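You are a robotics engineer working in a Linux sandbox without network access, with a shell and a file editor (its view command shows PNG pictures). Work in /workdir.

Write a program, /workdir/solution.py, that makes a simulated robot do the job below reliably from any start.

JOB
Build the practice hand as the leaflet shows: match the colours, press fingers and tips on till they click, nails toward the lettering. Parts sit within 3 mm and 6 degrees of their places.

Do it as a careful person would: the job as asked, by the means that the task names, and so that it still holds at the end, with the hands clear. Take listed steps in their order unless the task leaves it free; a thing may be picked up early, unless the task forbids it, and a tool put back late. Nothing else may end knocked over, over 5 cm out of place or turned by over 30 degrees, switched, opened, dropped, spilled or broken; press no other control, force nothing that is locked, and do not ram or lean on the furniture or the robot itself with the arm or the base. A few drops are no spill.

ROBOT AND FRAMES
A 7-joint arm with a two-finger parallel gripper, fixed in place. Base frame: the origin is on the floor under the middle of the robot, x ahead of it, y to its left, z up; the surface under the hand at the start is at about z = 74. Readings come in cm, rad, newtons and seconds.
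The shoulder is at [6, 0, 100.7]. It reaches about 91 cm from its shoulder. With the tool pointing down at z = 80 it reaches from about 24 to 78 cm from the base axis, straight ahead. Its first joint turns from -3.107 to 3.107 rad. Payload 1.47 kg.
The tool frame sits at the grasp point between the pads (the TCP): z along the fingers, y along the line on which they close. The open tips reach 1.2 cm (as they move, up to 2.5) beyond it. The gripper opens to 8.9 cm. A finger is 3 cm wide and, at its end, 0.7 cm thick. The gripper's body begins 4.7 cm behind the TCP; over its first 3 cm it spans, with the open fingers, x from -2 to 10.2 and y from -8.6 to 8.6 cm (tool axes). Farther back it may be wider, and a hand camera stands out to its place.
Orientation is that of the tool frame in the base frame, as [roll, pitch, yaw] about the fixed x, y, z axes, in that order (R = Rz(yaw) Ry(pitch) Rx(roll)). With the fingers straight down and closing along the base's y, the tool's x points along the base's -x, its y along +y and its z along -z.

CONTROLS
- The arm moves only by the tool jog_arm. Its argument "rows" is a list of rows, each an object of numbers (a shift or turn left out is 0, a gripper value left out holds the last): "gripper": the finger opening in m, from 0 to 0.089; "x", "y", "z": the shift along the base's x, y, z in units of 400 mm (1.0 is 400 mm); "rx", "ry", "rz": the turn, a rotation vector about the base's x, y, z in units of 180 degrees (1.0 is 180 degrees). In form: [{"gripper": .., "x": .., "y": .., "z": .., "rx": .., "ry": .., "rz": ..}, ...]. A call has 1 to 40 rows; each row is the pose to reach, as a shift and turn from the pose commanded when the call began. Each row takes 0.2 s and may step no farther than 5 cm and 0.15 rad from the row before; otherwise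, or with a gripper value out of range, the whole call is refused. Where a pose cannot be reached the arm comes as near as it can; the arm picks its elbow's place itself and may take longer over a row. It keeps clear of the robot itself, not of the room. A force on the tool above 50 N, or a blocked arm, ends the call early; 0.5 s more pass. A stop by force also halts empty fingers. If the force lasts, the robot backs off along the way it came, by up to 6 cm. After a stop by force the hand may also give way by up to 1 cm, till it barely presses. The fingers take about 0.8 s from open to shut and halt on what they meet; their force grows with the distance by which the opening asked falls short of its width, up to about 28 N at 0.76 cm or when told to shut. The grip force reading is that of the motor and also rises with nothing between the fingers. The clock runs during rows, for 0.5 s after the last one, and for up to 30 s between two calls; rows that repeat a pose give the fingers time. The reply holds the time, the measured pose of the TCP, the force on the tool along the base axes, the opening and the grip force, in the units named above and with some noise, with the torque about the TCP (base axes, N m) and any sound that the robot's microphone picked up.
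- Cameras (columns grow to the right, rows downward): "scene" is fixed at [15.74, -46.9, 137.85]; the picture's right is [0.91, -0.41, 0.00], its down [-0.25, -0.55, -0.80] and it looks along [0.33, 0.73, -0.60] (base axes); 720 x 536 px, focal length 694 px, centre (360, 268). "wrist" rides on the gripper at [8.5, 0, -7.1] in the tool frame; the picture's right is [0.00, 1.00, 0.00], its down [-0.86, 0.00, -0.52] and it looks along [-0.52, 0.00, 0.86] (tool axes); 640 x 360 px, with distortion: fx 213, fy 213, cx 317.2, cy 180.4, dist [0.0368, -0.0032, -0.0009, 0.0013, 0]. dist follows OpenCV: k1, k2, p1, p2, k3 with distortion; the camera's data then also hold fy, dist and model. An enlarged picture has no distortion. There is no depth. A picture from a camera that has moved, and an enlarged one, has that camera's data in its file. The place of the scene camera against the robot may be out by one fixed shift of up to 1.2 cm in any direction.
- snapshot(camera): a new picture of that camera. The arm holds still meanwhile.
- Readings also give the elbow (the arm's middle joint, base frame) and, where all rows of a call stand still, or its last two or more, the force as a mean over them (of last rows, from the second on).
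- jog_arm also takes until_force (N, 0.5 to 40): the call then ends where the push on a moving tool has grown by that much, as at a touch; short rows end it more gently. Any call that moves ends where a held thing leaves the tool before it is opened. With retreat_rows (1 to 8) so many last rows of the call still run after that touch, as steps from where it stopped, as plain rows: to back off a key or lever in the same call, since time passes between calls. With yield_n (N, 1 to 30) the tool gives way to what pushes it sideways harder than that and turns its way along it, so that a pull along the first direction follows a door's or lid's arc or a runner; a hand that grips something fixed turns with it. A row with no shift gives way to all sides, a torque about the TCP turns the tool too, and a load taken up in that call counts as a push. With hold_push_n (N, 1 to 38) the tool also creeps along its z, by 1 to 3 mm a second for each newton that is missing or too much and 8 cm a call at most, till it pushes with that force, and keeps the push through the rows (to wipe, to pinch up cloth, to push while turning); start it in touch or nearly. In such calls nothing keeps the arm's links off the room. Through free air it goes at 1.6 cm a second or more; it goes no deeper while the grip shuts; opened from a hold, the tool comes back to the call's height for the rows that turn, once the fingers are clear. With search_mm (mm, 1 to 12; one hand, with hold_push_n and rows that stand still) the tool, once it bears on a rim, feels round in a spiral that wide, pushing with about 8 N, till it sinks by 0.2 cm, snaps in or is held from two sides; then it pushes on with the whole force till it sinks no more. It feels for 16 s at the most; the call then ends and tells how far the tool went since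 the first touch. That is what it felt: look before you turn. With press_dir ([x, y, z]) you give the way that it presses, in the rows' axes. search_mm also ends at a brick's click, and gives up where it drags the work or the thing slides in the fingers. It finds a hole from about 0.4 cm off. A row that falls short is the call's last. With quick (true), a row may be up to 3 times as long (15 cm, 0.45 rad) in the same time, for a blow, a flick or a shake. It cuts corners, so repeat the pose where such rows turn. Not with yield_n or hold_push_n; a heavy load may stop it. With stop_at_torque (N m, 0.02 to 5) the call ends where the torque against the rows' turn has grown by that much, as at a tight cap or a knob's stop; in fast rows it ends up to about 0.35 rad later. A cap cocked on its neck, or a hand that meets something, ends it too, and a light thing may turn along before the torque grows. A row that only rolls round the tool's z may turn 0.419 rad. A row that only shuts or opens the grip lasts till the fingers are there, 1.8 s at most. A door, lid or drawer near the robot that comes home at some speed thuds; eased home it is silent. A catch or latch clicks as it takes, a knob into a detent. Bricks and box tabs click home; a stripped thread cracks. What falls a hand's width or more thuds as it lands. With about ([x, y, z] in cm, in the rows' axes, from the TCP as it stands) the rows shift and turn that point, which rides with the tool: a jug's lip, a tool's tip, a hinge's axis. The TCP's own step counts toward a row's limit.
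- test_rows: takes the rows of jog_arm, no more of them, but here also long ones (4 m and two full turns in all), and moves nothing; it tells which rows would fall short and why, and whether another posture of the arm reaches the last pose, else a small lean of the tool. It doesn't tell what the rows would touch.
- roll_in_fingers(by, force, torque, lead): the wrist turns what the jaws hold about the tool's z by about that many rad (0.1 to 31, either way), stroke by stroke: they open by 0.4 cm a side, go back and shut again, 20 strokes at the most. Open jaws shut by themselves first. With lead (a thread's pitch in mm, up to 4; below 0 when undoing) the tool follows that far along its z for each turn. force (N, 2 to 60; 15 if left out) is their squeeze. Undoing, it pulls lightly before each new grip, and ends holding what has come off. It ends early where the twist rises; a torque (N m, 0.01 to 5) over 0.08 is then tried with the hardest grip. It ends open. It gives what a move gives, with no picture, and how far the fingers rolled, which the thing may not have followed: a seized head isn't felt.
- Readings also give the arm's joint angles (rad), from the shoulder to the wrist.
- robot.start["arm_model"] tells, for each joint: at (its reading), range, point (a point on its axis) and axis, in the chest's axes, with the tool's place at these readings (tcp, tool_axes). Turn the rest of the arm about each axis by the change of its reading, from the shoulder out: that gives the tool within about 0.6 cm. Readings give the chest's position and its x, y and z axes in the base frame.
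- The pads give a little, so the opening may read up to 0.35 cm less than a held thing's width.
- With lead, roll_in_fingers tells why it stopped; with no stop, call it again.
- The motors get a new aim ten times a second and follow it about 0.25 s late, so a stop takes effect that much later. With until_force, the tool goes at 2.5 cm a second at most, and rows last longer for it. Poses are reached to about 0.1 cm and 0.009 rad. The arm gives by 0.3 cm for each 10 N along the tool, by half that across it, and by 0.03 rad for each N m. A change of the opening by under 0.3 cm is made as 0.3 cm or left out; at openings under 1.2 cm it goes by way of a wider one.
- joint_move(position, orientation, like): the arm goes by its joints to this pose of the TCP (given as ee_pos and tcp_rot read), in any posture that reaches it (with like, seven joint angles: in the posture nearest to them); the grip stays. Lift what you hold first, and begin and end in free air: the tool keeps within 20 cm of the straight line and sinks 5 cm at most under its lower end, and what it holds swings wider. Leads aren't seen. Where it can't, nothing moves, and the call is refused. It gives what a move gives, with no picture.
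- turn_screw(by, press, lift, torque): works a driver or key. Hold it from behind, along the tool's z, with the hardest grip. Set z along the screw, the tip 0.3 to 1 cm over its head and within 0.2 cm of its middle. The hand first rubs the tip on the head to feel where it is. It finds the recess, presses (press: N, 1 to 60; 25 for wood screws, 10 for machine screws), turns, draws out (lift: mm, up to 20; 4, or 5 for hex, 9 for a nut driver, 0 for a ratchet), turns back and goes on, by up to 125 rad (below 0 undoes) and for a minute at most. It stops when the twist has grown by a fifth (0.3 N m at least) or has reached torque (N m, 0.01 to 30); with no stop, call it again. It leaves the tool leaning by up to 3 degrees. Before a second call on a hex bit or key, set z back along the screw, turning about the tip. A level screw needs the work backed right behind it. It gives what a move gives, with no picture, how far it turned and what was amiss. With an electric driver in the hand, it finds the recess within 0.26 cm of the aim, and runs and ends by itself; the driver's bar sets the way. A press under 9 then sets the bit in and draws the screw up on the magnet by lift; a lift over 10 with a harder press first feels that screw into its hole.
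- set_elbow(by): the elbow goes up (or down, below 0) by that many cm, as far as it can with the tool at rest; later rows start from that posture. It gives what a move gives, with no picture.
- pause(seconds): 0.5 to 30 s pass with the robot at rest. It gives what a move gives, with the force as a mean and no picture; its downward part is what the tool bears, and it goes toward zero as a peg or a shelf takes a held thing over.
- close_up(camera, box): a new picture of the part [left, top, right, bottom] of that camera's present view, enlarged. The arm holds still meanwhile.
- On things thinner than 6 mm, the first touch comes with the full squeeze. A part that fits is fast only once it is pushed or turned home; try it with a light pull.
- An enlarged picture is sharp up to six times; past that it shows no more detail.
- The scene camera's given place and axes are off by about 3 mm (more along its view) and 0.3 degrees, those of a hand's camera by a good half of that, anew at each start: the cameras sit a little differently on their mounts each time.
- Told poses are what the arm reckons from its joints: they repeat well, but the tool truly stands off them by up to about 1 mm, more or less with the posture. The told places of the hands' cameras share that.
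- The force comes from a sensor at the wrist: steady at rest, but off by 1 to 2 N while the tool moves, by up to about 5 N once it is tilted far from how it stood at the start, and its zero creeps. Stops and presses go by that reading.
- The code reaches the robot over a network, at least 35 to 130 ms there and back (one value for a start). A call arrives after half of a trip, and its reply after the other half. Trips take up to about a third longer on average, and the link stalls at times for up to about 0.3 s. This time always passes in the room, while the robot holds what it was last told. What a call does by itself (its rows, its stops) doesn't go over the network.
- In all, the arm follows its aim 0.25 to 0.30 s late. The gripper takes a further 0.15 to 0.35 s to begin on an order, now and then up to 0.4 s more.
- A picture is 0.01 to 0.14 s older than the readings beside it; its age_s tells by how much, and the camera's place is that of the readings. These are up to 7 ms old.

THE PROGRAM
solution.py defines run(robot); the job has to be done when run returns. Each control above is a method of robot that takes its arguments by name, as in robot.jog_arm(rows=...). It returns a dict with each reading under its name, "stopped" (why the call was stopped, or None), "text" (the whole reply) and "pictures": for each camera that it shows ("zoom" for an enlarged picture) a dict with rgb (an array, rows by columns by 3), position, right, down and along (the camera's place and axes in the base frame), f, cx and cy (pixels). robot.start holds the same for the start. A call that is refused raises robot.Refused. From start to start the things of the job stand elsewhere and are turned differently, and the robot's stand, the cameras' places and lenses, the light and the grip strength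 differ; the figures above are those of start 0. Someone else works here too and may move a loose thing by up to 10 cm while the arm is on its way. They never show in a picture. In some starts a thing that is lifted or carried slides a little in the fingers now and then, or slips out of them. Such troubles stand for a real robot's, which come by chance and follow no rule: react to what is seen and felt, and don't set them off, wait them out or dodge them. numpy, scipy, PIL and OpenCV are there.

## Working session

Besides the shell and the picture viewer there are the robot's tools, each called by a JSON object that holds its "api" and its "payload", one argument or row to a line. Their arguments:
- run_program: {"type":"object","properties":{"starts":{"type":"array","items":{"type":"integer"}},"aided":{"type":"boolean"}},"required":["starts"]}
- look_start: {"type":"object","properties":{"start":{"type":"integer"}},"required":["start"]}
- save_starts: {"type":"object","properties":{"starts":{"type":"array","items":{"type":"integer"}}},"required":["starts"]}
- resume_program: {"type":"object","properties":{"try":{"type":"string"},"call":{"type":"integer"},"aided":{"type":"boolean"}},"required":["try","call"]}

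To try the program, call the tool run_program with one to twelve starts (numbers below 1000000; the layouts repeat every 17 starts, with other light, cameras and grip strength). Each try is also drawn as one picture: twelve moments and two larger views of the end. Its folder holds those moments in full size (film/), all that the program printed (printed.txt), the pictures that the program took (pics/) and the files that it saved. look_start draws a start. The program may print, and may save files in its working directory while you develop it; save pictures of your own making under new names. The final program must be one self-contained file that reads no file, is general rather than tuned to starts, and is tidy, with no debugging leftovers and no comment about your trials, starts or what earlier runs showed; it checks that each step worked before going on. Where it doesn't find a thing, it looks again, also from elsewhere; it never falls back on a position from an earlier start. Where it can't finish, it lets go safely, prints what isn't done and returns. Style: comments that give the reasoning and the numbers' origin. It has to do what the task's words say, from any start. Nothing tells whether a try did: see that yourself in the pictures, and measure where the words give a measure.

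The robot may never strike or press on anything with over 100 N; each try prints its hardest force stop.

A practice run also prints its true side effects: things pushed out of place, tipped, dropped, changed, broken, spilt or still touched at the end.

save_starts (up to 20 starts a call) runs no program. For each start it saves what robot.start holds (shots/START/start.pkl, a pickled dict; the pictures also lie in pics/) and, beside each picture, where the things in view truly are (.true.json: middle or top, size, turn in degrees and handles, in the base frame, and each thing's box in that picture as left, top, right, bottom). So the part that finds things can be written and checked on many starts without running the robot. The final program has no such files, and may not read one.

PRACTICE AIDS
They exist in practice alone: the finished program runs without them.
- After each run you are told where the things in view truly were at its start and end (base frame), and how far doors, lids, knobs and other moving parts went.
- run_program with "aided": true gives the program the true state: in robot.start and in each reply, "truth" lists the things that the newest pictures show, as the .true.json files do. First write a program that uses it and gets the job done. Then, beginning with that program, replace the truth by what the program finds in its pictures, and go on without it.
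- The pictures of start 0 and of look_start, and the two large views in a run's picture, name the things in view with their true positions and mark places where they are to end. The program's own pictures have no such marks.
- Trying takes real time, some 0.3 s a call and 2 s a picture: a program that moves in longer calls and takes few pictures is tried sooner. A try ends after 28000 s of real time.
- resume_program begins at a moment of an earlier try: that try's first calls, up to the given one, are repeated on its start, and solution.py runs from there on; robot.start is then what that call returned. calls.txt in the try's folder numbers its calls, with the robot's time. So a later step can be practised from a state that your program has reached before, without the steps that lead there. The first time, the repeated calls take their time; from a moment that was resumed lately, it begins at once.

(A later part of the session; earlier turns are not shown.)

```bash
cd /workdir; cat src/a_head.py src/b_shapes.py
```

```text
"""Builds the practice hand of the leaflet: ring, palm, thumb, its tip, fingers, tips.

Units are cm, degrees and newtons; a pose is a 4 x 4 matrix in the robot's base frame.
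"""
import functools
import itertools
from collections import namedtuple

import cv2
import numpy as np
from scipy.spatial import ConvexHull
from scipy.spatial.transform import Rotation

X, Y, Z = np.eye(3)


# ---------------------------------------------------------------- poses

def turn(axis, degrees):
    """The pose that turns about a unit axis through the origin."""
    return frame(cv2.Rodrigues(np.radians(degrees) * np.asarray(axis, float))[0])


def frame(axes=None, origin=(0, 0, 0)):
    pose = np.eye(4)
    if axes is not None:
        pose[:3, :3] = axes
    pose[:3, 3] = origin
    return pose


def shift(*xyz):
    return frame(origin=xyz[0] if len(xyz) == 1 else xyz)


def inverse(pose):
    return frame(pose[:3, :3].T, -pose[:3, :3].T @ pose[:3, 3])


def carry(pose, points):
    return np.asarray(points, float) @ pose[:3, :3].T + pose[:3, 3]


def unit(vector):
    return vector / np.maximum(np.linalg.norm(vector, axis=-1, keepdims=True), 1e-12)


def rotvec(axes):
    return Rotation.from_matrix(axes[:3, :3]).as_rotvec()


def heading(vector):
    return np.degrees(np.arctan2(vector[1], vector[0]))


def angle(a, b):
    return np.degrees(np.arccos(np.clip(unit(a) @ unit(b), -1, 1)))


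def apart(a, b):
    return np.linalg.norm(a[:3, 3] - b[:3, 3])


def twist(a, b):
    return np.degrees(np.linalg.norm(rotvec(inverse(a) @ b)))


def wrap(degrees):
    return (degrees + 180) % 360 - 180


def nudge(pose, step, about):
    """The pose shifted by step[:3] and turned by the rotation vector step[3:] about a point."""
    return shift(about + step[:3]) @ frame(cv2.Rodrigues(step[3:])[0]) @ shift(-about) @ pose


def upright(origin, yaw):
    return shift(origin) @ turn(Z, yaw)


def lying(origin, towards, roll=0.0):
    """A pose whose z is level and points to the heading; with no roll its -y is on top."""
    return shift(origin) @ turn(Z, towards - 90) @ turn(X, -90) @ turn(Z, roll)


# ---------------------------------------------------------------- shapes

class Solid:
    """A rigid shape: a union of convex pieces (colour, corners), and sharp edges on its faces
    (start, end, the face's normal) that show within its outline.  Its outline is trusted
    from the height lowest up."""

    def __init__(self, pieces, creases=(), lowest=-np.inf):
        self.lowest = lowest
        self.colours = [colour for colour, _ in pieces]
        self.corners = [np.asarray(corners, float) for _, corners in pieces]
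        self.creases = list(creases)
        self.planes = [np.unique(ConvexHull(c).equations.round(4), axis=0).astype(np.float32)
                       for c in self.corners]
        self.balls = [(c.mean(0), np.linalg.norm(c - c.mean(0), axis=1).max())
                      for c in self.corners]
        self.points = np.vstack(self.corners)
        self.middle = (self.points.min(0) + self.points.max(0)) / 2
        self.radius = np.linalg.norm(self.points - self.middle, axis=1).max()

    def contains(self, pose, points):
        local = carry(inverse(pose), points)
        return np.any([np.all(local @ planes[:, :3].T + planes[:, 3] < 0, axis=1)
                       for planes in self.planes], axis=0)

    def cast(self, pose, eye, rays):
        """How far each unit ray goes till it meets the shape, and which piece it meets."""
        eye, rays = carry(inverse(pose), eye), rays @ pose[:3, :3]
        depth, met = np.full(len(rays), np.inf), np.full(len(rays), -1)
        for piece, (planes, (centre, radius)) in enumerate(zip(self.planes, self.balls)):
            along = rays @ (centre - eye)
            near = np.flatnonzero(np.sum((centre - eye) ** 2) - along ** 2 < radius ** 2)
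            if not len(near):
                continue
            slope = rays[near].astype(np.float32) @ planes[:, :3].T
            slope[np.abs(slope) < 1e-7] = 1e-7
            reach = -(planes[:, :3] @ eye + planes[:, 3]).astype(np.float32) / slope
            enter = np.where(slope < 0, reach, -np.inf).max(1)
            leave = np.where(slope > 0, reach, np.inf).min(1)
            hit = (enter < leave) & (enter > 0) & (enter < depth[near])
            depth[near[hit]], met[near[hit]] = enter[hit], piece
        return depth, met


def oval(z, a, b=None, x=0.0, power=2.0, count=24):
    """A level ring of points; a power over 2 makes it squarer than an ellipse."""
    t = np.arange(count) * 2 * np.pi / count
    c, s = (np.sign(v) * np.abs(v) ** (2 / power) for v in (np.cos(t), np.sin(t)))
    return np.column_stack([x + a * c, (a if b is None else b) * s, np.full(count, float(z))])


def block(xs, ys, zs):
    return np.array(list(itertools.product(xs, ys, zs)), float)


def loft(colour, rings):
    return [(colour, np.vstack(pair)) for pair in zip(rings, rings[1:])]


def rectangle(a, b, z, normal):
    corners = np.array([[a, b, z], [-a, b, z], [-a, -b, z], [a, -b, z]], float)
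    return [(corners[i - 1], corners[i], normal) for i in range(4)]


def peg(colour, x, z, radius=None, height=None):
    radius, height = radius or PEG_RADIUS, height or PEG_HEIGHT
    return colour, np.vstack([oval(z, radius, x=x, count=16),
                              oval(z + height - PEG_CHAMFER[1], radius, x=x, count=16),
                              oval(z + height, radius - PEG_CHAMFER[0], x=x, count=16)])


# The kit's sizes, measured in enlarged pictures.  Each part has its origin in the middle of
# its underside and z up as it is built in; the nails and the lettering face -y.
COLOURS = ("red", "orange", "green", "blue", "purple")
PEG_RADIUS, PEG_HEIGHT, PEG_CHAMFER = 0.4, 1.1, (0.11, 0.16)
FINGER_LENGTH = dict(red=2.2, orange=4.2, green=5.4, blue=4.7, purple=2.83)
FINGER_RADII = dict(red=(1.075, 1.0), orange=(0.96, 0.88), green=(0.96, 0.88),
                    blue=(0.96, 0.88), purple=(0.87, 0.81))      # at the foot and at the top
FINGER_SWELL = (-0.02, 0.04)           # off that taper at 0.28 and 0.62 of the length
TIP_RADIUS = dict(red=1.01, orange=0.89, green=0.89, blue=0.89, purple=0.815)
TIP_PROFILE = ((0.05, 1.0), (1.5, 0.99), (2.11, 0.886), (2.51, 0.66), (2.73, 0.354))
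NAIL_OUTLINE = ((0.94, 0.51), (1.2, 0.76), (1.8, 0.725), (2.6, 0.785), (3.22, 0.63), (3.64, 0.32))
NAIL_RISE, NAIL_BEND, NAIL_THICK = 0.1, 0.585, 0.08
PALM_PEGS = dict(red=(-6.2, 5.6), orange=(-3.3, 9.0), green=(-1.1, 9.0),
                 blue=(1.1, 9.0), purple=(3.3, 9.0))              # x and z of their feet
PALM_PROFILE = ((0.0, 2.5, 1.8), (1.2, 2.46, 1.79), (2.3, 2.7, 1.73), (3.5, 3.26, 1.7),
                (5.3, 4.1, 1.6), (7.55, 4.5, 1.45), (9.0, 4.47, 1.13))     # z and the half axes
PALM_POWER = 2.85
STUMP_PROFILE = ((1.87, -2.2, 0.96, 1.14), (3.55, -4.4, 1.6, 1.35), (4.75, -5.48, 1.6, 1.27),
                 (5.6, -6.18, 1.13, 1.1))                         # z, x, and the half axes
RING_SIZE, RING_POWER = (2.9, 2.2, 1.4), 2.6
RING_PROFILE = ((0.0, 0.13), (0.3, 0.0), (1.1, 0.0), (1.4, 0.13))          # z and the inset
SLOT = (1.15, 0.55)
BASE_SIZE, BASE_CROWN = (7.75, 6.2, 1.5), 1.8      # its top is domed
POST, POST_CHAMFER = (1.1, 0.5, 5.4), (0.15, 0.22)
BOARD_THICK = 0.8
# The two boards: half sizes, and their pins' places, radius and height.
BOARDS = (((9.5, 12.5), [(x, y) for x in (-6, 0, 6) for y in (7.8, -2.7)]
           + [(x, y) for x in (-3, 3) for y in (2.8, -7.2)], 0.35, 0.8),
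          ((9.0, 10.0), [(1.0, 4.5)], 0.5, 1.6))


def finger_solid(colour):
    length, (foot, top) = FINGER_LENGTH[colour], FINGER_RADII[colour]
    waist, knuckle = (oval(s * length, foot + (top - foot) * s + swell)
                      for s, swell in zip((0.28, 0.62), FINGER_SWELL))
    return Solid([("skin", np.vstack([oval(0, foot - 0.04), oval(0.05, foot), waist])),
                  ("skin", np.vstack([waist, knuckle, oval(length - 0.05, top),
                                      oval(length, top - 0.04)])),
                  peg(colour, 0, length)])


def tip_solid(colour):
    r = TIP_RADIUS[colour]
    body = np.vstack([oval(0, r - 0.04)] + [oval(z, r * k) for z, k in TIP_PROFILE])

    def nail_line(across):
        return [[across * half * r, -r - NAIL_RISE + inner + NAIL_BEND * r * (across * half) ** 2, z]
                for z, half in NAIL_OUTLINE for inner in (0, NAIL_THICK)]

    return Solid([("skin", body)] + loft(colour, [nail_line(t) for t in np.linspace(-1, 1, 5)]))


def palm_solid():
    return Solid(loft("skin", [oval(z, a, b, power=PALM_POWER, count=32)
                               for z, a, b in PALM_PROFILE])
                 + loft("skin", [oval(z, a, b, x) for z, x, a, b in STUMP_PROFILE])
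                 + [peg(colour, x, z) for colour, (x, z) in PALM_PEGS.items()])


def ring_solid():
    a, b, height = RING_SIZE
    rings = [oval(z, a - inset, b - inset, power=RING_POWER, count=40) for z, inset in RING_PROFILE]
    # The lower half of the polished rim mirrors what the ring lies on.
    return Solid([("gold", np.vstack(rings))], rectangle(*SLOT, height, Z), lowest=height / 2)


def base_solid():
    a, b, height = BASE_SIZE
    x, y, top = POST
    c, drop = POST_CHAMFER
    disc = np.vstack([oval(0, a - 0.3, b - 0.3, count=64), oval(height, a, b, count=64),
                      oval(BASE_CROWN, 0.4 * a, 0.4 * b)])
    post = np.vstack([block((-x, x), (-y, y), (BASE_CROWN, top - drop)),
                      block((c - x, x - c), (c - y, y - c), (top,))])
    return Solid([("black", disc), (None, post)],
                 rectangle(x - c, y - c, top, Z) + rectangle(x, y, top - drop, Z))


def board_solid(half_sizes):
    a, b = half_sizes
    return Solid([("board", block((-a, a), (-b, b), (0, BOARD_THICK)))])


def pins_solid(places, radius, height):
    return Solid([(None, peg(None, x, BOARD_THICK, radius, height)[1] + [0, y, 0]) for x, y in places])


def leaflet_solid():
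    """A tent card with its origin in the middle of its front edge."""
    return Solid([("white", [(x, y, z) for x in (-21, 21) for y, z in ((0, 0), (13.4, 26.5), (19.3, 0))])])


# The jaws in the tool frame, from enlarged pictures: a rubber pad on a plate with a rib behind.
# Each layer: half width, from and to (out from the pad's face), set-back at the tip, rounding.
JAW_LAYERS = ((1.465, 0.0, 0.2, 0.11, 0.28), (1.58, 0.2, 0.7, 0.0, 0.34), (0.8, 0.7, 1.35, 0.95, 0.02))
JAW_LENGTH, JAW_LINK, JAW_PIVOT = 4.1, 5.45, (0.93, -2.95)


def jaw_tip(opening):
    """How far the tips reach beyond the TCP: the jaws swing on parallel links."""
    return JAW_PIVOT[1] + np.sqrt(JAW_LINK ** 2 - (opening / 2 - JAW_PIVOT[0]) ** 2)


def jaws_solid(opening):
    tip, pieces = jaw_tip(opening), []
    for side, (half, inner, outer, back, r) in itertools.product((-1, 1), JAW_LAYERS):
        edge = [(half, tip - JAW_LENGTH)] + [(half - r + r * np.cos(t), tip - back - r + r * np.sin(t))
                                             for t in np.radians([0, 30, 60, 90])]
        pieces.append(("black" if half > 1 else None, [(x * sign, side * (opening / 2 + y), z) for x, z in edge
                                 for sign in (-1, 1) for y in (inner, outer)]))
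    return Solid(pieces, lowest=tip - 2.5)


def hand_pieces(opening):
    """The rest of the hand in the tool frame, as convex pieces with 2 mm to spare."""
    swing = np.degrees(np.arcsin((opening / 2 - JAW_PIVOT[0]) / JAW_LINK))
    tip, half = jaw_tip(opening), opening / 2
    knuckle = carry(shift(0, 3.5, -8.8) @ turn(X, -swing),
                    [[0, -1.5, 0], [0, 1.3, -0.5], [0, 3.0, 4.4], [0, 2.6, 5.2], [0, -1.5, 6.0]])[:, 1:]
    finger = [(half + 0.3, tip - 3.4), (half + 1.9, tip - 3.4), (half + 3.4, tip - 5.2),
              (half + 0.3, tip - 6.0)]
    links = [np.array([(x, side * y, z) for y, z in profile for x in (-1.6, 1.6)])
             for side in (-1, 1) for profile in (knuckle, finger)]
    body = np.vstack([block((-2.3, 2.3), (-5.2, 5.2), (-4.5,)), block((-3.9, 3.9), (-5.2, 5.2), (-15,))])
    box = block((-5.6, -3.0), (-1.8, 1.8), (-7.7, -12.1))
    camera = np.array([(x, y, -z) for x, z in ((7.1, 7.4), (9.5, 6.1), (11.1, 8.8), (8.8, 10.2))
                       for y in (-1.6, 1.6)])
    bracket = np.vstack([block((8.5,), (-1, 1), (-8.3, -10.3)), block((3.0,), (-1, 1), (-12, -14.2))])
    flange = np.vstack([oval(z, 4.3, 6.2, count=12) for z in (-15, -19)])
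    return links + [body, box, camera, bracket, flange]
```

```bash
cd /workdir; cat src/e_arm.py src/f_robot.py src/g_room.py
```

```text
# ---------------------------------------------------------------- the arm's kinematics

class Chain:
    """The arm's joints, from robot.start["arm_model"]."""
    MAST = 1.7        # rad of the first joint: beyond it the elbow meets the mast on the stand

    def __init__(self, start):
        model = start["arm_model"]
        chest = frame(np.array(start["chest axes"]).T, start["chest position"])
        self.zero = np.array(model["at"])
        self.low, self.high = np.array(model["range"]).T
        self.points = carry(chest, model["point"])
        self.axes = unit(np.array(model["axis"]) @ chest[:3, :3].T)
        self.tool = chest @ frame(Rotation.from_matrix(np.array(model["tool_axes"]).T).as_matrix(),
                                  model["tcp"])
        self.shoulder = self.points[0]

    def forward(self, joints):
        """The tool's pose, and a point on each joint's axis and that axis."""
        axes, origin = np.eye(3), np.zeros(3)
        points, directions = np.empty((7, 3)), np.empty((7, 3))
        for i, change in enumerate(joints - self.zero):
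            points[i], directions[i] = axes @ self.points[i] + origin, axes @ self.axes[i]
            axes = axes @ cv2.Rodrigues(change * self.axes[i])[0]
            origin = points[i] - axes @ self.points[i]
        return frame(axes, origin) @ self.tool, points, directions

    def easy(self, joints, slack=0.0):
        """Whether the elbow is up and bent, the wrist bent the usual way and all joints are off
        their stops.  Between such postures the arm moves without flips."""
        return (joints[0] < self.MAST + slack and abs(joints[2]) < 1.0 and joints[3] > 0.7 - slack
                and abs(joints[4]) < 2.6 and joints[5] > 0.25 - slack and abs(joints[6]) < 2.85 + slack)

    def solve(self, pose, joints, margin=0.06):
        """Joint angles for a pose, from a first guess on, or None.  The spare freedom goes to
        keeping the elbow up (the third joint near zero) and off the mast."""
        joints = np.array(joints, float)
        for attempt in range(40):
            tool, points, axes = self.forward(joints)
            # 30 cm weigh as much as a radian.
            error = np.append((pose[:3, 3] - tool[:3, 3]) / 30,
                              cv2.Rodrigues(pose[:3, :3] @ tool[:3, :3].T)[0])
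            if attempt > 3 + 6 * (joints[0] > self.MAST - 0.2) and np.abs(error).max() < 1e-3:
                return joints
            slope = np.hstack([np.cross(axes, tool[:3, 3] - points) / 30, axes]).T
            back = slope.T @ np.linalg.inv(slope @ slope.T + 1e-3 * np.eye(6))
            wish = np.zeros(7)
            wish[[0, 2]] = -np.array([3 * max(0, joints[0] - self.MAST + 0.2), 0.4 * joints[2]]) * (attempt < 12)
            step = back @ (error - slope @ wish) + wish
            joints += step * min(1, 0.5 / (np.abs(step).max() + 1e-9))
            joints[[4, 6]] = np.radians(wrap(np.degrees(joints[[4, 6]])))
            joints[:6] = np.clip(joints, self.low + margin, self.high - margin)[:6]
        return None


# ---------------------------------------------------------------- the robot

DOWN = np.diag([-1.0, 1, -1, 1])


def tool_pose(tcp, yaw, tilt=0.0):
    """Fingers down, the camera on the side away from the heading yaw; a tilt swings the
    fingers toward the camera's side, which lifts the camera."""
    return shift(tcp) @ turn(Z, yaw) @ turn(Y, tilt) @ DOWN


def camera_pose(picture):
    axes = np.array([picture["right"], picture["down"], picture["along"]]).T
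    return frame(Rotation.from_matrix(axes).as_matrix(), picture["position"])


class Arm:
    """The controls, with poses as matrices."""

    def __init__(self, robot):
        self.robot, self.chain = robot, Chain(robot.start)
        self.note(robot.start)
        self.lenses = robot.start["pictures"]
        self.told_mount = inverse(self.tool) @ camera_pose(self.lenses["wrist"])
        self.mount_error, self.gains = np.eye(4), np.ones(3)

    def note(self, reply, aim=None, pressing=False):
        """Takes in a reply.  Rows count from the commanded pose, the aim, and the tool scatters
        about that by 0.5 mm; so the aim is kept as long as the tool bears it out."""
        self.reply = reply
        self.tool = frame(Rotation.from_euler("xyz", reply["tcp_rot"]).as_matrix(), reply["ee_pos"])
        self.joints, self.opening = np.array(reply["joint angles"]), reply["opening"]
        self.force = np.array(reply["wrist_force"])
        self.arrived = aim is not None and not reply["stopped"] and (
            pressing or apart(aim, self.tool) < 0.14 and twist(aim, self.tool) < 0.8)
        self.aim = aim if self.arrived else self.tool

    def jog(self, *stops, opening=None, step=4.8, pressing=False, **options):
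        """Straight moves from stop to stop, in rows of so many cm at most."""
        poses = []
        for start, end in zip((self.aim, *stops), stops):
            move = np.append(end[:3, 3] - start[:3, 3], rotvec(end @ inverse(start)))
            count = int(max(np.linalg.norm(move[:3]) / step, np.linalg.norm(move[3:]) / 0.145)) + 1
            poses += [nudge(start, move * (i + 1) / count, start[:3, 3]) for i in range(count)]
        grip = {} if opening is None else dict(gripper=float(np.clip(opening / 100, 0, 0.089)))
        while poses:
            moves = [np.append((pose[:3, 3] - self.aim[:3, 3]) / 40, rotvec(pose @ inverse(self.aim)) / np.pi)
                     for pose in poses[:40]]
            # A rotation vector flips at half a turn: end the call before that.
            moves = list(itertools.takewhile(lambda move: np.linalg.norm(move[3:]) < 0.95, moves))
            rows = [dict(zip(("x", "y", "z", "rx", "ry", "rz"), move.tolist()), **grip) for move in moves]
            aim, poses = poses[len(rows) - 1], poses[len(rows):]
            self.note(self.robot.jog_arm(rows=rows, **options), aim, pressing or bool(poses))
            if self.reply["stopped"]:
                return

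    def grip(self, opening):
        self.jog(self.aim, opening=opening)

    def swing(self, goal, joints):
        self.note(self.robot.joint_move(
            position=goal[:3, 3].tolist(), like=list(map(float, joints)),
            orientation=Rotation.from_matrix(goal[:3, :3]).as_euler("xyz").tolist()), goal)

    def camera(self, tool=None):
        return (self.tool if tool is None else tool) @ self.told_mount @ self.mount_error

    def view(self, point, radius, camera="wrist"):
        """An enlarged picture that shows a ball about a point."""
        lens = self.lenses[camera]
        local = carry(inverse(self.camera() if camera == "wrist" else camera_pose(lens)), point)
        flat = local[:2] / max(local[2], 1.0)
        k1, k2 = lens.get("dist", (0, 0))[:2]
        middle = [lens["cx"], lens["cy"]] + lens["f"] * flat * (1 + k1 * (flat @ flat))
        size = np.array(lens["rgb"].shape[1::-1])
        wanted = lens["f"] * radius / max(local[2], 1.0) * np.sqrt(1 + flat @ flat)
        half = size * np.clip(wanted / size[1], 1 / 12, 1 / 2)     # sharp up to six times
        middle = np.clip(middle, half, size - half)
        picture = self.robot.close_up(
            camera=camera, box=np.append(middle - half, middle + half).tolist())["pictures"]["zoom"]
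        if camera != "wrist":
            return View(picture, camera_pose(picture))
        return View(picture, camera_pose(picture) @ self.mount_error, self.gains, [self.jaws()])

    def jaws(self):
        return jaws_solid(self.opening), self.tool

    def calibrate(self):
        """Finds how the hand's camera sits on its mount, from the jaws that it sees."""
        self.grip(4.0)
        view = self.view(carry(self.tool, [0, 0, 1.8]), 1.9)
        jaws = view.hand.pop()
        # The mount is told to 0.2 degrees, but only to 2 or 3 mm.
        seen, quality = fit(*jaws, [view], near(self.tool, 0.3, 0.05),
                            reaches=(0.5, 0.4, 0.3, 0.2, 0.1, 0.05, 0.04))
        if quality > 0.7:
            self.mount_error = self.mount_error @ inverse(view.pose) @ self.tool @ inverse(seen) @ view.pose
        return quality > 0.7


# ---------------------------------------------------------------- room to move

def surface(pieces, spacing):
    """Points all over convex pieces, about so far apart."""
    points = []
    for corners in pieces:
        for triangle in corners[ConvexHull(corners).simplices]:
            n = int(np.linalg.norm(triangle - np.roll(triangle, 1, 0), axis=1).max() / spacing) + 1
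            i, j = np.triu_indices(n + 1)
            points.append(np.column_stack([i, j - i, n - j]) @ triangle / n)
    points = np.vstack(points)
    first = np.unique(np.round(points / (0.8 * spacing)), axis=0, return_index=True)[1]
    return np.vstack([points[first], *pieces]).astype(np.float32)


@functools.lru_cache(maxsize=None)
def hand_points(millimetres):
    opening = millimetres / 10
    return np.vstack([surface(jaws_solid(opening).corners, 0.3), surface(hand_pieces(opening), 0.8)])


def hand_at(tool, opening):
    return carry(tool, hand_points(round(10 * opening)))


class Clutter:
    """Height maps of the floor (table and boards) and of what stands on it.  What clears them
    at some pose can also come straight down to that pose."""
    CELL = 0.125
    MARGINS = (0.125, 0.25, 0.5, 1.0, 2.0)

    def __init__(self, things, boards, level):
        corners = np.vstack([carry(pose, solid.points) for solid, pose in things + boards] or [Z])
        self.corner = corners.min(0)[:2] - 10
        self.count = 8 * (1 + (corners.max(0)[:2] + 10 - self.corner).astype(int))
        self.floor = self.widen(self.draw(boards, level), 2)
        self.tops, top, done = [], self.draw(things, 0), 0
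        for cells in (round(margin / self.CELL) for margin in self.MARGINS):
            top, done = self.widen(top, cells - done), cells
            self.tops.append(top)
        # For the arm's links: cells of 1 cm, widened by 7 cm in all.
        self.coarse = self.widen(np.maximum(top[::8, ::8], self.floor[::8, ::8]), 5)

    def draw(self, things, ground):
        heights = np.full(self.count, ground, np.float32)
        for solid, pose in things:
            for corners, planes in zip(solid.corners, solid.planes):
                corners, planes = carry(pose, corners), planes @ inverse(pose)
                cells = (corners[:, :2] - self.corner) / self.CELL - 0.5
                low = cells.min(0).astype(int)
                mask = np.zeros(cells.max(0).astype(int) + 2 - low, np.uint8)
                hull = cv2.convexHull(np.round(16 * (cells - low)[:, ::-1]).astype(np.int32))
                i, j = (np.argwhere(cv2.fillConvexPoly(mask, hull, 1, shift=4)) + low).T
                places = np.column_stack([self.corner + self.CELL * (np.column_stack([i, j]) + 0.5),
                                          np.zeros(len(i)), np.ones(len(i))])
                roofs = planes[planes[:, 2] > 0.3]
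                top = np.min(-places @ roofs.T / roofs[:, 2], axis=1, initial=corners[:, 2].max())
                heights[i, j] = np.maximum(heights[i, j], top)
        return heights

    @staticmethod
    def widen(heights, cells):
        for i in range(cells):      # squares and crosses in turn make nearly a disc
            heights = cv2.dilate(heights, cv2.getStructuringElement(
                cv2.MORPH_RECT if i % 2 == 0 else cv2.MORPH_CROSS, (3, 3)))
        return heights

    def cells(self, points):
        return tuple(np.clip((points[:, :2] - self.corner) / self.CELL, 0, self.count - 1).astype(int).T)

    def gap(self, points):
        """The least height of the points over the floor."""
        return np.min(points[:, 2] - self.floor[self.cells(points)])

    def room(self, points):
        """The widest of the margins that all the points keep from the things."""
        cells, kept = self.cells(points), 0.0
        for margin, top in zip(self.MARGINS, self.tops):
            if np.any(points[:, 2] < top[cells] + margin):
                break
            kept = margin
        return kept

    def spares(self, chain, joints):
        """Whether the wrist and the forearm, 6.5 cm in radius at most, keep clear."""
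        tool, points, _ = chain.forward(joints)
        line = np.vstack([carry(tool, [[0, 0, -22], [0, 0, -25]]), np.linspace(points[4], points[3], 9)])
        i, j = self.cells(line)
        return np.all(line[:, 2] > self.coarse[i // 8, j // 8] + 7.5)


class World:
    """What is known to stand on the table."""

    def __init__(self):
        self.level = 74.0
        self.parts = make_parts()
        self.base, self.ring, self.palm = self.parts[:3]
        self.base.built = True
        self.boards, self.fixtures = [], []
        self.marks = []           # points that are known to be on the table

    def things(self, without=None):
        return self.fixtures + [(part.solid, part.pose) for part in self.parts
                                if part.pose is not None and part is not without]

    def clutter(self, without=None):
        return Clutter(self.things(without), self.boards, self.level)

    def floor(self, point):
        boarded = any(np.all(np.abs(carry(inverse(pose), point)[:2]) < solid.points.max(0)[:2])
                      for solid, pose in self.boards)
        return self.level + BOARD_THICK * boarded

    def host(self, part):
        """What a part goes onto."""
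        if part.kind == "tip":
            return next(p for p in self.parts if p.kind == "finger" and p.colour == part.colour)
        return self.palm if part.kind == "finger" else self.base

    def move(self, part, pose):
        """Notes a part's new pose; what is built onto it goes along."""
        for other in self.parts[1:]:
            if other.built and part.built and self.host(other) is part:
                self.move(other, pose @ inverse(part.pose) @ other.pose)
        part.pose = pose

    def depth(self, part):
        """How far the post or the peg stands up from a part's seat."""
        ring = POST[2] - BASE_CROWN
        return dict(ring=ring, palm=ring - RING_SIZE[2]).get(part.kind, PEG_HEIGHT)

    def seat(self, part):
        """The pose that a part is to have, on its host as that stands now."""
        if part.kind in ("ring", "palm"):
            return self.base.pose @ shift(0, 0, BASE_CROWN + RING_SIZE[2] * (part.kind == "palm"))
        palm = self.palm.pose if self.palm.built else self.seat(self.palm)
        x, z = PALM_PEGS[part.colour]
        seat = palm @ shift(x, 0, z)
        if part.kind == "tip":
            finger = self.host(part)
            top = (finger.pose if finger.built else seat) @ shift(0, 0, FINGER_LENGTH[part.colour])
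            seat = frame(seat[:3, :3], top[:3, 3])
        return seat
```

```bash
cd /workdir; cat src/h_plan.py
```

```text
# ---------------------------------------------------------------- planning

# use: "fit" goes on to the seat; "stand" sets a lying part upright; "shift" moves it as it is.
Grasp = namedtuple("Grasp", "merit use tool held width opening joints", defaults=(None, None))


def pinches(pose, line, across, leans, depths):
    """Ways to pinch a part along a line in it (two ends), the jaws closing along across:
    (tool, lean, length of the line between the pads).  The pads' lower corner goes so deep
    under the line's middle; the hand leans to either side, its camera up or down."""
    line = carry(pose, np.linspace(*line, 21))
    length = np.linalg.norm(line[-1] - line[0])
    up = pose[:3, 2] if abs(pose[2, 2]) > 0.7 else np.cross(pose[:3, 2], across)
    up = unit(up) * np.sign(up[2])
    grip = frame(np.column_stack([np.cross(across, up), across, up]), line[10])
    places = np.arange(-length / 2 - 0.5, length / 2 + 2.6, 0.25)
    for side, lean, x, depth in itertools.product((0, 180), leans, places, depths):
        tips = grip @ turn(Z, side) @ shift(x, 0, -depth) @ turn(Y, lean) @ shift(-1.58, 0, 0) @ DOWN
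        local = carry(inverse(tips), line)
        # The rubber ends 1.1 mm short of the jaw; another 1.5 mm are for errors.
        covered = length * np.mean((np.abs(local[:, 0]) < 1.3) & (local[:, 2] < -0.26))
        if covered > 0.4:
            for camera in (0, 180):
                yield tips @ turn(Z, camera), lean, covered


def drop(held, opening):
    """How far a part falls from a hand that stands it up and goes down till it touches."""
    return max(0.0, -hand_at(inverse(held), opening)[:, 2].min())


def grasps(part, pose, aside=0.0):
    """All ways to take a part at a pose, whatever is around it, the best first.
    aside: how far along the part's x the pads are to lie when it is fitted."""
    found, lies = [], abs(pose[2, 2]) < 0.7

    def add(merit, use, tips, width, pose=pose):
        tool = tips @ shift(0, 0, -jaw_tip(width))
        found.append(Grasp(merit, use, tool, inverse(tool) @ pose, width))

    def add_lying(line, across, width, leans, depths, fall):
        for tips, lean, covered in pinches(pose, line, across, leans, depths):
            add(min(covered, 1.5) - 0.02 * lean - 4, "shift", tips, width)
            if angle(tips[:3, 2], -pose[:3, 2]) < 71:
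                falls = drop(found[-1].held, width)
                if falls < fall:
                    add(min(covered, 1.0) - 0.6 * falls / fall, "stand", tips, width)

    if part.kind in ("finger", "tip"):
        if part.kind == "finger":
            width, top = sum(FINGER_RADII[part.colour]) + 0.06, FINGER_LENGTH[part.colour] - 0.1
        else:       # a tip narrows from 1.7 cm up; its nail stands out to one side
            width, top = 2 * TIP_RADIUS[part.colour] + NAIL_RISE, 1.7
        if lies:
            add_lying((0.1 * Z, top * Z), unit(np.cross(Z, pose[:3, 2])), width,
                      (0, 12, 25, 30, 36, 45), (0.9, 0.75, 0.6), 0.35)
            return sorted(found, key=lambda g: -g.merit)
        # In the hand the jaws must close from front to back, or the neighbours are in the way.
        low = max(0.3, top - 3.4)
        middle = -NAIL_RISE / 2 * (part.kind == "tip")
        for yaw in range(0, 360, 15):
            turned = pose @ turn(Z, yaw)
            if part.kind == "finger" or yaw == 0:
                for camera in (0, 180):
                    add(0, "fit", turned @ tool_pose((aside, middle, low), camera), width, turned)
            for lean in (0, 25):
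                add(-3 - 0.02 * lean, "shift", turned @ tool_pose((0, 0, low + 0.03 * lean), 0, -lean), width)
    elif part.kind == "ring":
        for axis in (1, 0):
            for tips, lean, covered in pinches(pose, (0.35 * Z, 1.1 * Z), pose[:3, axis],
                                               (0, 15, 30, 40, 50, 58), (0.55, 0.7)):
                off = abs(carry(inverse(tips), carry(pose, 0.7 * Z))[0])
                if off < 1.0:
                    for merit, use in ((0, "fit"), (-3, "shift")):
                        add(merit + covered - 0.02 * lean - 0.3 * off + 0.2 * axis, use, tips,
                            2 * RING_SIZE[axis])
    else:
        pegs, pegs_width = (9.1 * Z, 9.9 * Z), 2 * (PALM_PEGS["purple"][0] + PEG_RADIUS)
        if lies:
            add_lying(pegs, pose[:3, 0], pegs_width, (55, 60, 65), (0.7, 0.85, 1.0), 0.3)
            add_lying((0.1 * Z, 1.4 * Z), pose[:3, 0], 2 * PALM_PROFILE[0][1], (25, 35, 45), (0.6, 0.9), 1.5)
        else:
            for yaw, lean in itertools.product((0, 180), (0, 10, 20, 30, 40, -10, -20, -30, -40)):
                tips = pose @ tool_pose((0, 0, 7.0), yaw, lean) @ shift(0, 0, 2.0)
                add(-0.03 * abs(lean), "fit", tips, 3.2)
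                add(-0.03 * abs(lean) - 3, "shift", tips, 3.2)
            for tips, lean, covered in pinches(pose, pegs, pose[:3, 0], (0, 15, 25, 35, 45), (0.35, 0.5)):
                add(covered - 0.02 * lean - 4.5, "shift", tips, pegs_width)
    return sorted(found, key=lambda g: -g.merit)


class Planner:
    """Finds postures, paths, grasps and free places."""

    def __init__(self, arm, world):
        self.arm, self.chain, self.world = arm, arm.chain, world

    def bearing(self, point):
        return heading(point - self.chain.shoulder)

    def distance(self, point):
        return np.linalg.norm((point - self.chain.shoulder)[:2])

    def posture(self, tool, clutter, guess=None):
        """Easy joint angles for a pose, with the arm clear of the table and of its own stand;
        or None."""
        ahead = np.radians(self.bearing(tool[:3, 3]))
        if np.linalg.norm(carry(tool, -24.7 * Z) - self.chain.shoulder) > 73:      # the links' length
            return None
        guesses = [[ahead, 0.5, 0, 1.5, roll, 1.1, 0] for roll in (0, 1.5, -1.5)]
        for start in guesses if guess is None else [guess]:
            joints = self.chain.solve(tool, start)
            if (joints is not None and self.chain.easy(joints) and clutter.spares(self.chain, joints)
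                    and self.distance(self.chain.forward(joints)[1][4]) > 18):
                return joints

    def load(self, tool, opening, cargo):
        """The points of the hand and of what it holds, given as (solid, pose in the tool)."""
        points = hand_at(tool, opening)
        return np.vstack([points, carry(tool @ cargo[1], cargo[0].points)]) if cargo else points

    def above(self, tool, opening, cargo, clutter, least):
        """The lowest pose over one, by least or more, from which the hand is free to travel."""
        for rise in np.arange(least, 30):
            points = self.load(shift(rise * Z) @ tool, opening, cargo)
            if clutter.room(points) >= 1 and clutter.gap(points) > 1.5:
                break
        return shift(rise * Z) @ tool

    def leg(self, start, end, clutter, cargo, opening):
        """The tool's poses, a row apart, while the joints turn evenly from one (pose, joint
        angles) to another; or None if that way is not clear."""
        change = end[1] - start[1]
        shares = np.linspace(0, 1, 4 + int(np.abs(change[:6]).max() / 0.04 + abs(change[6]) / 0.2))
        errors = [pose[:3, 3] - self.chain.forward(joints)[0][:3, 3] for pose, joints in (start, end)]

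        def at(share):
            error = (1 - share) * errors[0] + share * errors[1]
            return shift(error) @ self.chain.forward(start[1] + share * change)[0]

        tools = [at(share) for share in shares]
        for share, tool in zip(shares[1:-1], tools[1:-1]):
            # The margin grows with the distance from the ends.
            spare = min(2.0, 0.4 * apart(tool, start[0]), 0.4 * apart(tool, end[0]))
            points = self.load(shift(-spare * Z) @ tool, opening, cargo)
            if (clutter.room(points) < 0.5 or clutter.gap(points) < 0.8
                    or not clutter.spares(self.chain, start[1] + share * change)):
                return None
        rows = np.cumsum([0] + [max(apart(a, b) / 4.0, twist(a, b) / 7) for a, b in zip(tools, tools[1:])])
        marks = np.linspace(0, rows[-1], int(rows[-1]) + 2)[1:-1]
        # The arm lags and would cut the corner at the end: it gets a row to catch up.
        return [at(share) for share in np.interp(marks, rows, shares)] + [end[0]] * 2

    def route(self, goal, joints, clutter, cargo, opening):
        """The poses of a clear way to a goal, as low as it may be: up, across and down."""
        ends = ((self.arm.aim, self.arm.joints), (goal, joints))
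        for height in min(self.arm.tool[2, 3], goal[2, 3]) + np.array([0, 4, 8, 12, 17, 23, 30, 38]):
            stops = [ends[0]]
            for tool, angles in ends:
                rise = height - tool[2, 3]
                inward = unit((self.chain.shoulder - tool[:3, 3]) * [1, 1, 0])
                for back in (0, 0.3 * rise, 0.7 * rise) * bool(rise > 1):
                    raised = shift(rise * Z + back * inward) @ tool
                    there = self.chain.solve(raised, angles)
                    if there is not None and abs(there[6] - angles[6]) < 1 and self.chain.easy(there, 0.1):
                        stops.append((raised, there))
                        break
            stops.append(ends[1])
            poses = []
            for start, end in zip(stops, stops[1:]):
                leg = self.leg(start, end, clutter, cargo, opening)
                if leg is None:
                    break
                poses += leg
            else:
                return poses[:-1]

    def viewpoint(self, target, yaw, slant, distance, off, clutter, cargo=None, screens=()):
        """A free pose and posture with the camera at a distance from a target, as near as may be
        to a yaw and to a slant of its line of sight (toward the camera's side).  That line runs
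        at least off degrees from the fingers' direction, and past the screens."""
        wishes = itertools.product(range(-180, 180, 15), (0, 12, 24, 36, 48, -12, -24, -36, -48), (0, 5, 11))
        for turned, slanted, more in sorted(wishes, key=lambda w: abs(w[0]) / 40 + abs(w[1] - slant) / 25 + w[2] / 6):
            # The picture begins at -9 degrees; beyond 24 a held thing may be in the way.
            tool = tool_pose((0, 0, 0), yaw + turned, np.clip(0, off - slanted, 24 - slanted))
            sight = (turn(Z, yaw + turned) @ turn(Y, -slanted))[:3, 2]
            eye = target + (distance + more) * sight
            tool = shift(eye - self.arm.camera(tool)[:3, 3]) @ tool
            points = self.load(tool, self.arm.opening, cargo)
            if (clutter.room(points) >= 2 and clutter.gap(points) > 2
                    and first_met(screens, eye, -sight[None])[0][0] > distance + more - 1.2):
                joints = self.posture(tool, clutter)
                if joints is not None:
                    return tool, joints

    def seats(self, part, held, clutter):
        """The tool poses and postures that put a held part in its seat, the handiest first."""
        found = []
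        for yaw in (0, 180) if part.kind == "ring" else (0,):
            tool = self.world.seat(part) @ turn(Z, yaw) @ inverse(held)
            joints = self.posture(tool, clutter)
            over = shift(6 * Z) @ tool
            if (joints is not None and self.posture(over, clutter, joints) is not None
                    and clutter.room(hand_at(shift(9 * Z * (part.kind in ("finger", "tip"))) @ tool, 5)) > 0):
                found.append((tool, joints))
        return sorted(found, key=lambda t: abs(t[1][6]))

    def aside(self, part):
        """The pads are nearly as wide as the gap between two neighbours: keep off a tall one."""
        if part.kind not in ("finger", "tip"):
            return 0.0
        seat = self.world.seat(part)
        tall = [carry(inverse(seat), p.pose[:3, 3])[0] for p in self.world.parts[3:] if p.built
                and p.colour != part.colour and carry(p.pose, p.solid.points)[:, 2].max() > seat[2, 3] + 0.3]
        tall += [2.0] * (part.colour == "red")          # the palm stands beside the thumb
        return -0.25 * sum({np.sign(x) for x in tall if abs(x) < 2.6})

    def grasp(self, part, pose=None, uses=("fit", "stand", "shift"), like=None, within=180, clutter=None):
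        """The best grasp that has room, is in reach and leads on; or None.  Of good ones it takes
        one that is turned little from the pose like, and by within degrees at most."""
        misses, pose = (part.misses, part.pose) if pose is None else ([], pose)
        clutter = clutter or self.world.clutter(part)
        own = Clutter([(part.solid, pose)], [], 0)
        fair, postures = [], {}
        for grasp in grasps(part, pose, self.aside(part)):
            if fair and grasp.merit < max(g.merit for g in fair):
                break
            turned = 0 if like is None else twist(like, grasp.tool)
            shut = hand_at(grasp.tool, grasp.width)
            if grasp.use not in uses or turned > within or clutter.gap(shut) < 0.1:
                continue
            room, opening = 0, None
            for gap in (0.6, 0.4, 0.28):
                wide = min(grasp.width + 2 * gap + 0.4 * (part.kind == "palm"), 8.8)
                points = hand_at(grasp.tool, wide)
                free = min(clutter.room(points), clutter.room(shut), own.room(points), gap - 0.1)
                if free > room and clutter.gap(points) > 0.1:
                    room, opening = free, wide
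            if not room:
                continue
            key = (grasp.use == "fit", *np.round(grasp.tool[:3, :2].ravel(), 2))
            if key not in postures:
                joints = self.posture(grasp.tool, clutter)
                leads_on = (joints is not None and self.posture(shift(5 * Z) @ grasp.tool, clutter, joints) is not None
                            and (grasp.use != "fit" or self.seats(part, grasp.held, clutter)))
                postures[key] = joints if leads_on else None
            joints = postures[key]
            if joints is not None:
                missed = sum(twist(miss, grasp.tool) < 4 and apart(miss, grasp.tool) < 0.45 for miss in misses)
                cost = (1.5 * (0.5 - room) + 1.5 * missed + 0.003 * turned + 0.02 * abs(joints[6])
                        + 0.5 * max(0, 1.0 - joints[3]))
                fair.append(grasp._replace(merit=grasp.merit - cost, opening=opening, joints=joints))
        return max(fair, key=lambda g: g.merit, default=None)

    def spots(self, part, clutter, radius, near):
        """Flat, free places on the table, the most suitable first."""
        marks = np.array(self.world.marks)[:, :2]
        hull = ConvexHull(marks).equations
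        places = block(*(np.arange(a, b, 1.5) for a, b in zip(marks.min(0), marks.max(0))), (0,))
        found = []
        for place in places:
            inside = -np.max(hull[:, :2] @ place[:2] + hull[:, 2])
            away = self.distance(place)
            if inside > radius and 34 < away < 66:
                place[2] = self.world.floor(place)
                foot, wide = (place + oval(0, r, count=12) for r in (radius, radius + 1.0))
                level = all(self.world.floor(p) == place[2] for p in foot) and clutter.gap(foot) > -0.1
                room = min(clutter.room(place + 2.1 * Z + oval(0, r, count=16)) for r in (0, radius, radius + 1))
                if level and room >= 1 and clutter.room(np.vstack([place, foot, wide]) + 0.3 * Z) >= 0.25:
                    found.append((0.05 * np.linalg.norm(place - near) + 0.1 * max(0, away - 54) - 0.5 * room
                                  - 0.2 * min(inside, 8), place))
        return [place for _, place in sorted(found, key=lambda t: t[0])]

    def landing(self, part, grasp, shunned=()):
        """Where to set a held part down: the tool's pose and posture there, or None."""
        clutter = self.world.clutter(part)
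        if grasp.use == "stand" or abs((grasp.tool @ grasp.held)[2, 2]) > 0.7:
            attitude = np.eye(4)
        else:       # it stays lying, but level
            was = grasp.tool @ grasp.held
            attitude = turn(unit(np.cross(was[:3, 2], Z)), angle(was[:3, 2], Z) - 90) @ frame(was[:3, :3])
        shape = carry(attitude, part.solid.points)
        lowest = shape[shape[:, 2] < shape[:, 2].min() + 0.5]
        middle = np.append((lowest.min(0) + lowest.max(0))[:2] / 2, shape[:, 2].min())
        radius = np.linalg.norm((lowest - middle)[:, :2], axis=1).max() + 0.7
        attitude = shift(-middle) @ attitude
        falls = drop(grasp.held, grasp.width) if grasp.use == "stand" else 0.0
        tried = list(shunned)
        for place in self.spots(part, clutter, radius, self.arm.tool[:3, 3]):
            if any(np.linalg.norm(place - other) < 2.5 for other in tried):
                continue
            tried.append(place)
            ways = []
            for yaw in range(0, 360, 15):
                pose = upright(place, yaw) @ attitude
                tool = shift(falls * Z) @ pose @ inverse(grasp.held)
                points = self.load(tool, min(grasp.width + 1.2, 8.8), (part.solid, grasp.held))
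                if clutter.room(points) >= 1 and clutter.gap(points) > -0.3:
                    joints = self.posture(tool, clutter)
                    if joints is not None and self.posture(shift(5 * Z) @ tool, clutter, joints) is not None:
                        ways.append((np.abs(joints - self.arm.joints) @ [2, 2, 1, 2, 1, 1, 0.5], pose, tool, joints))
            for _, pose, tool, joints in sorted(ways, key=lambda t: t[0])[:5]:
                if self.grasp(part, pose, ("fit", "stand"), clutter=clutter):
                    return tool, joints
```

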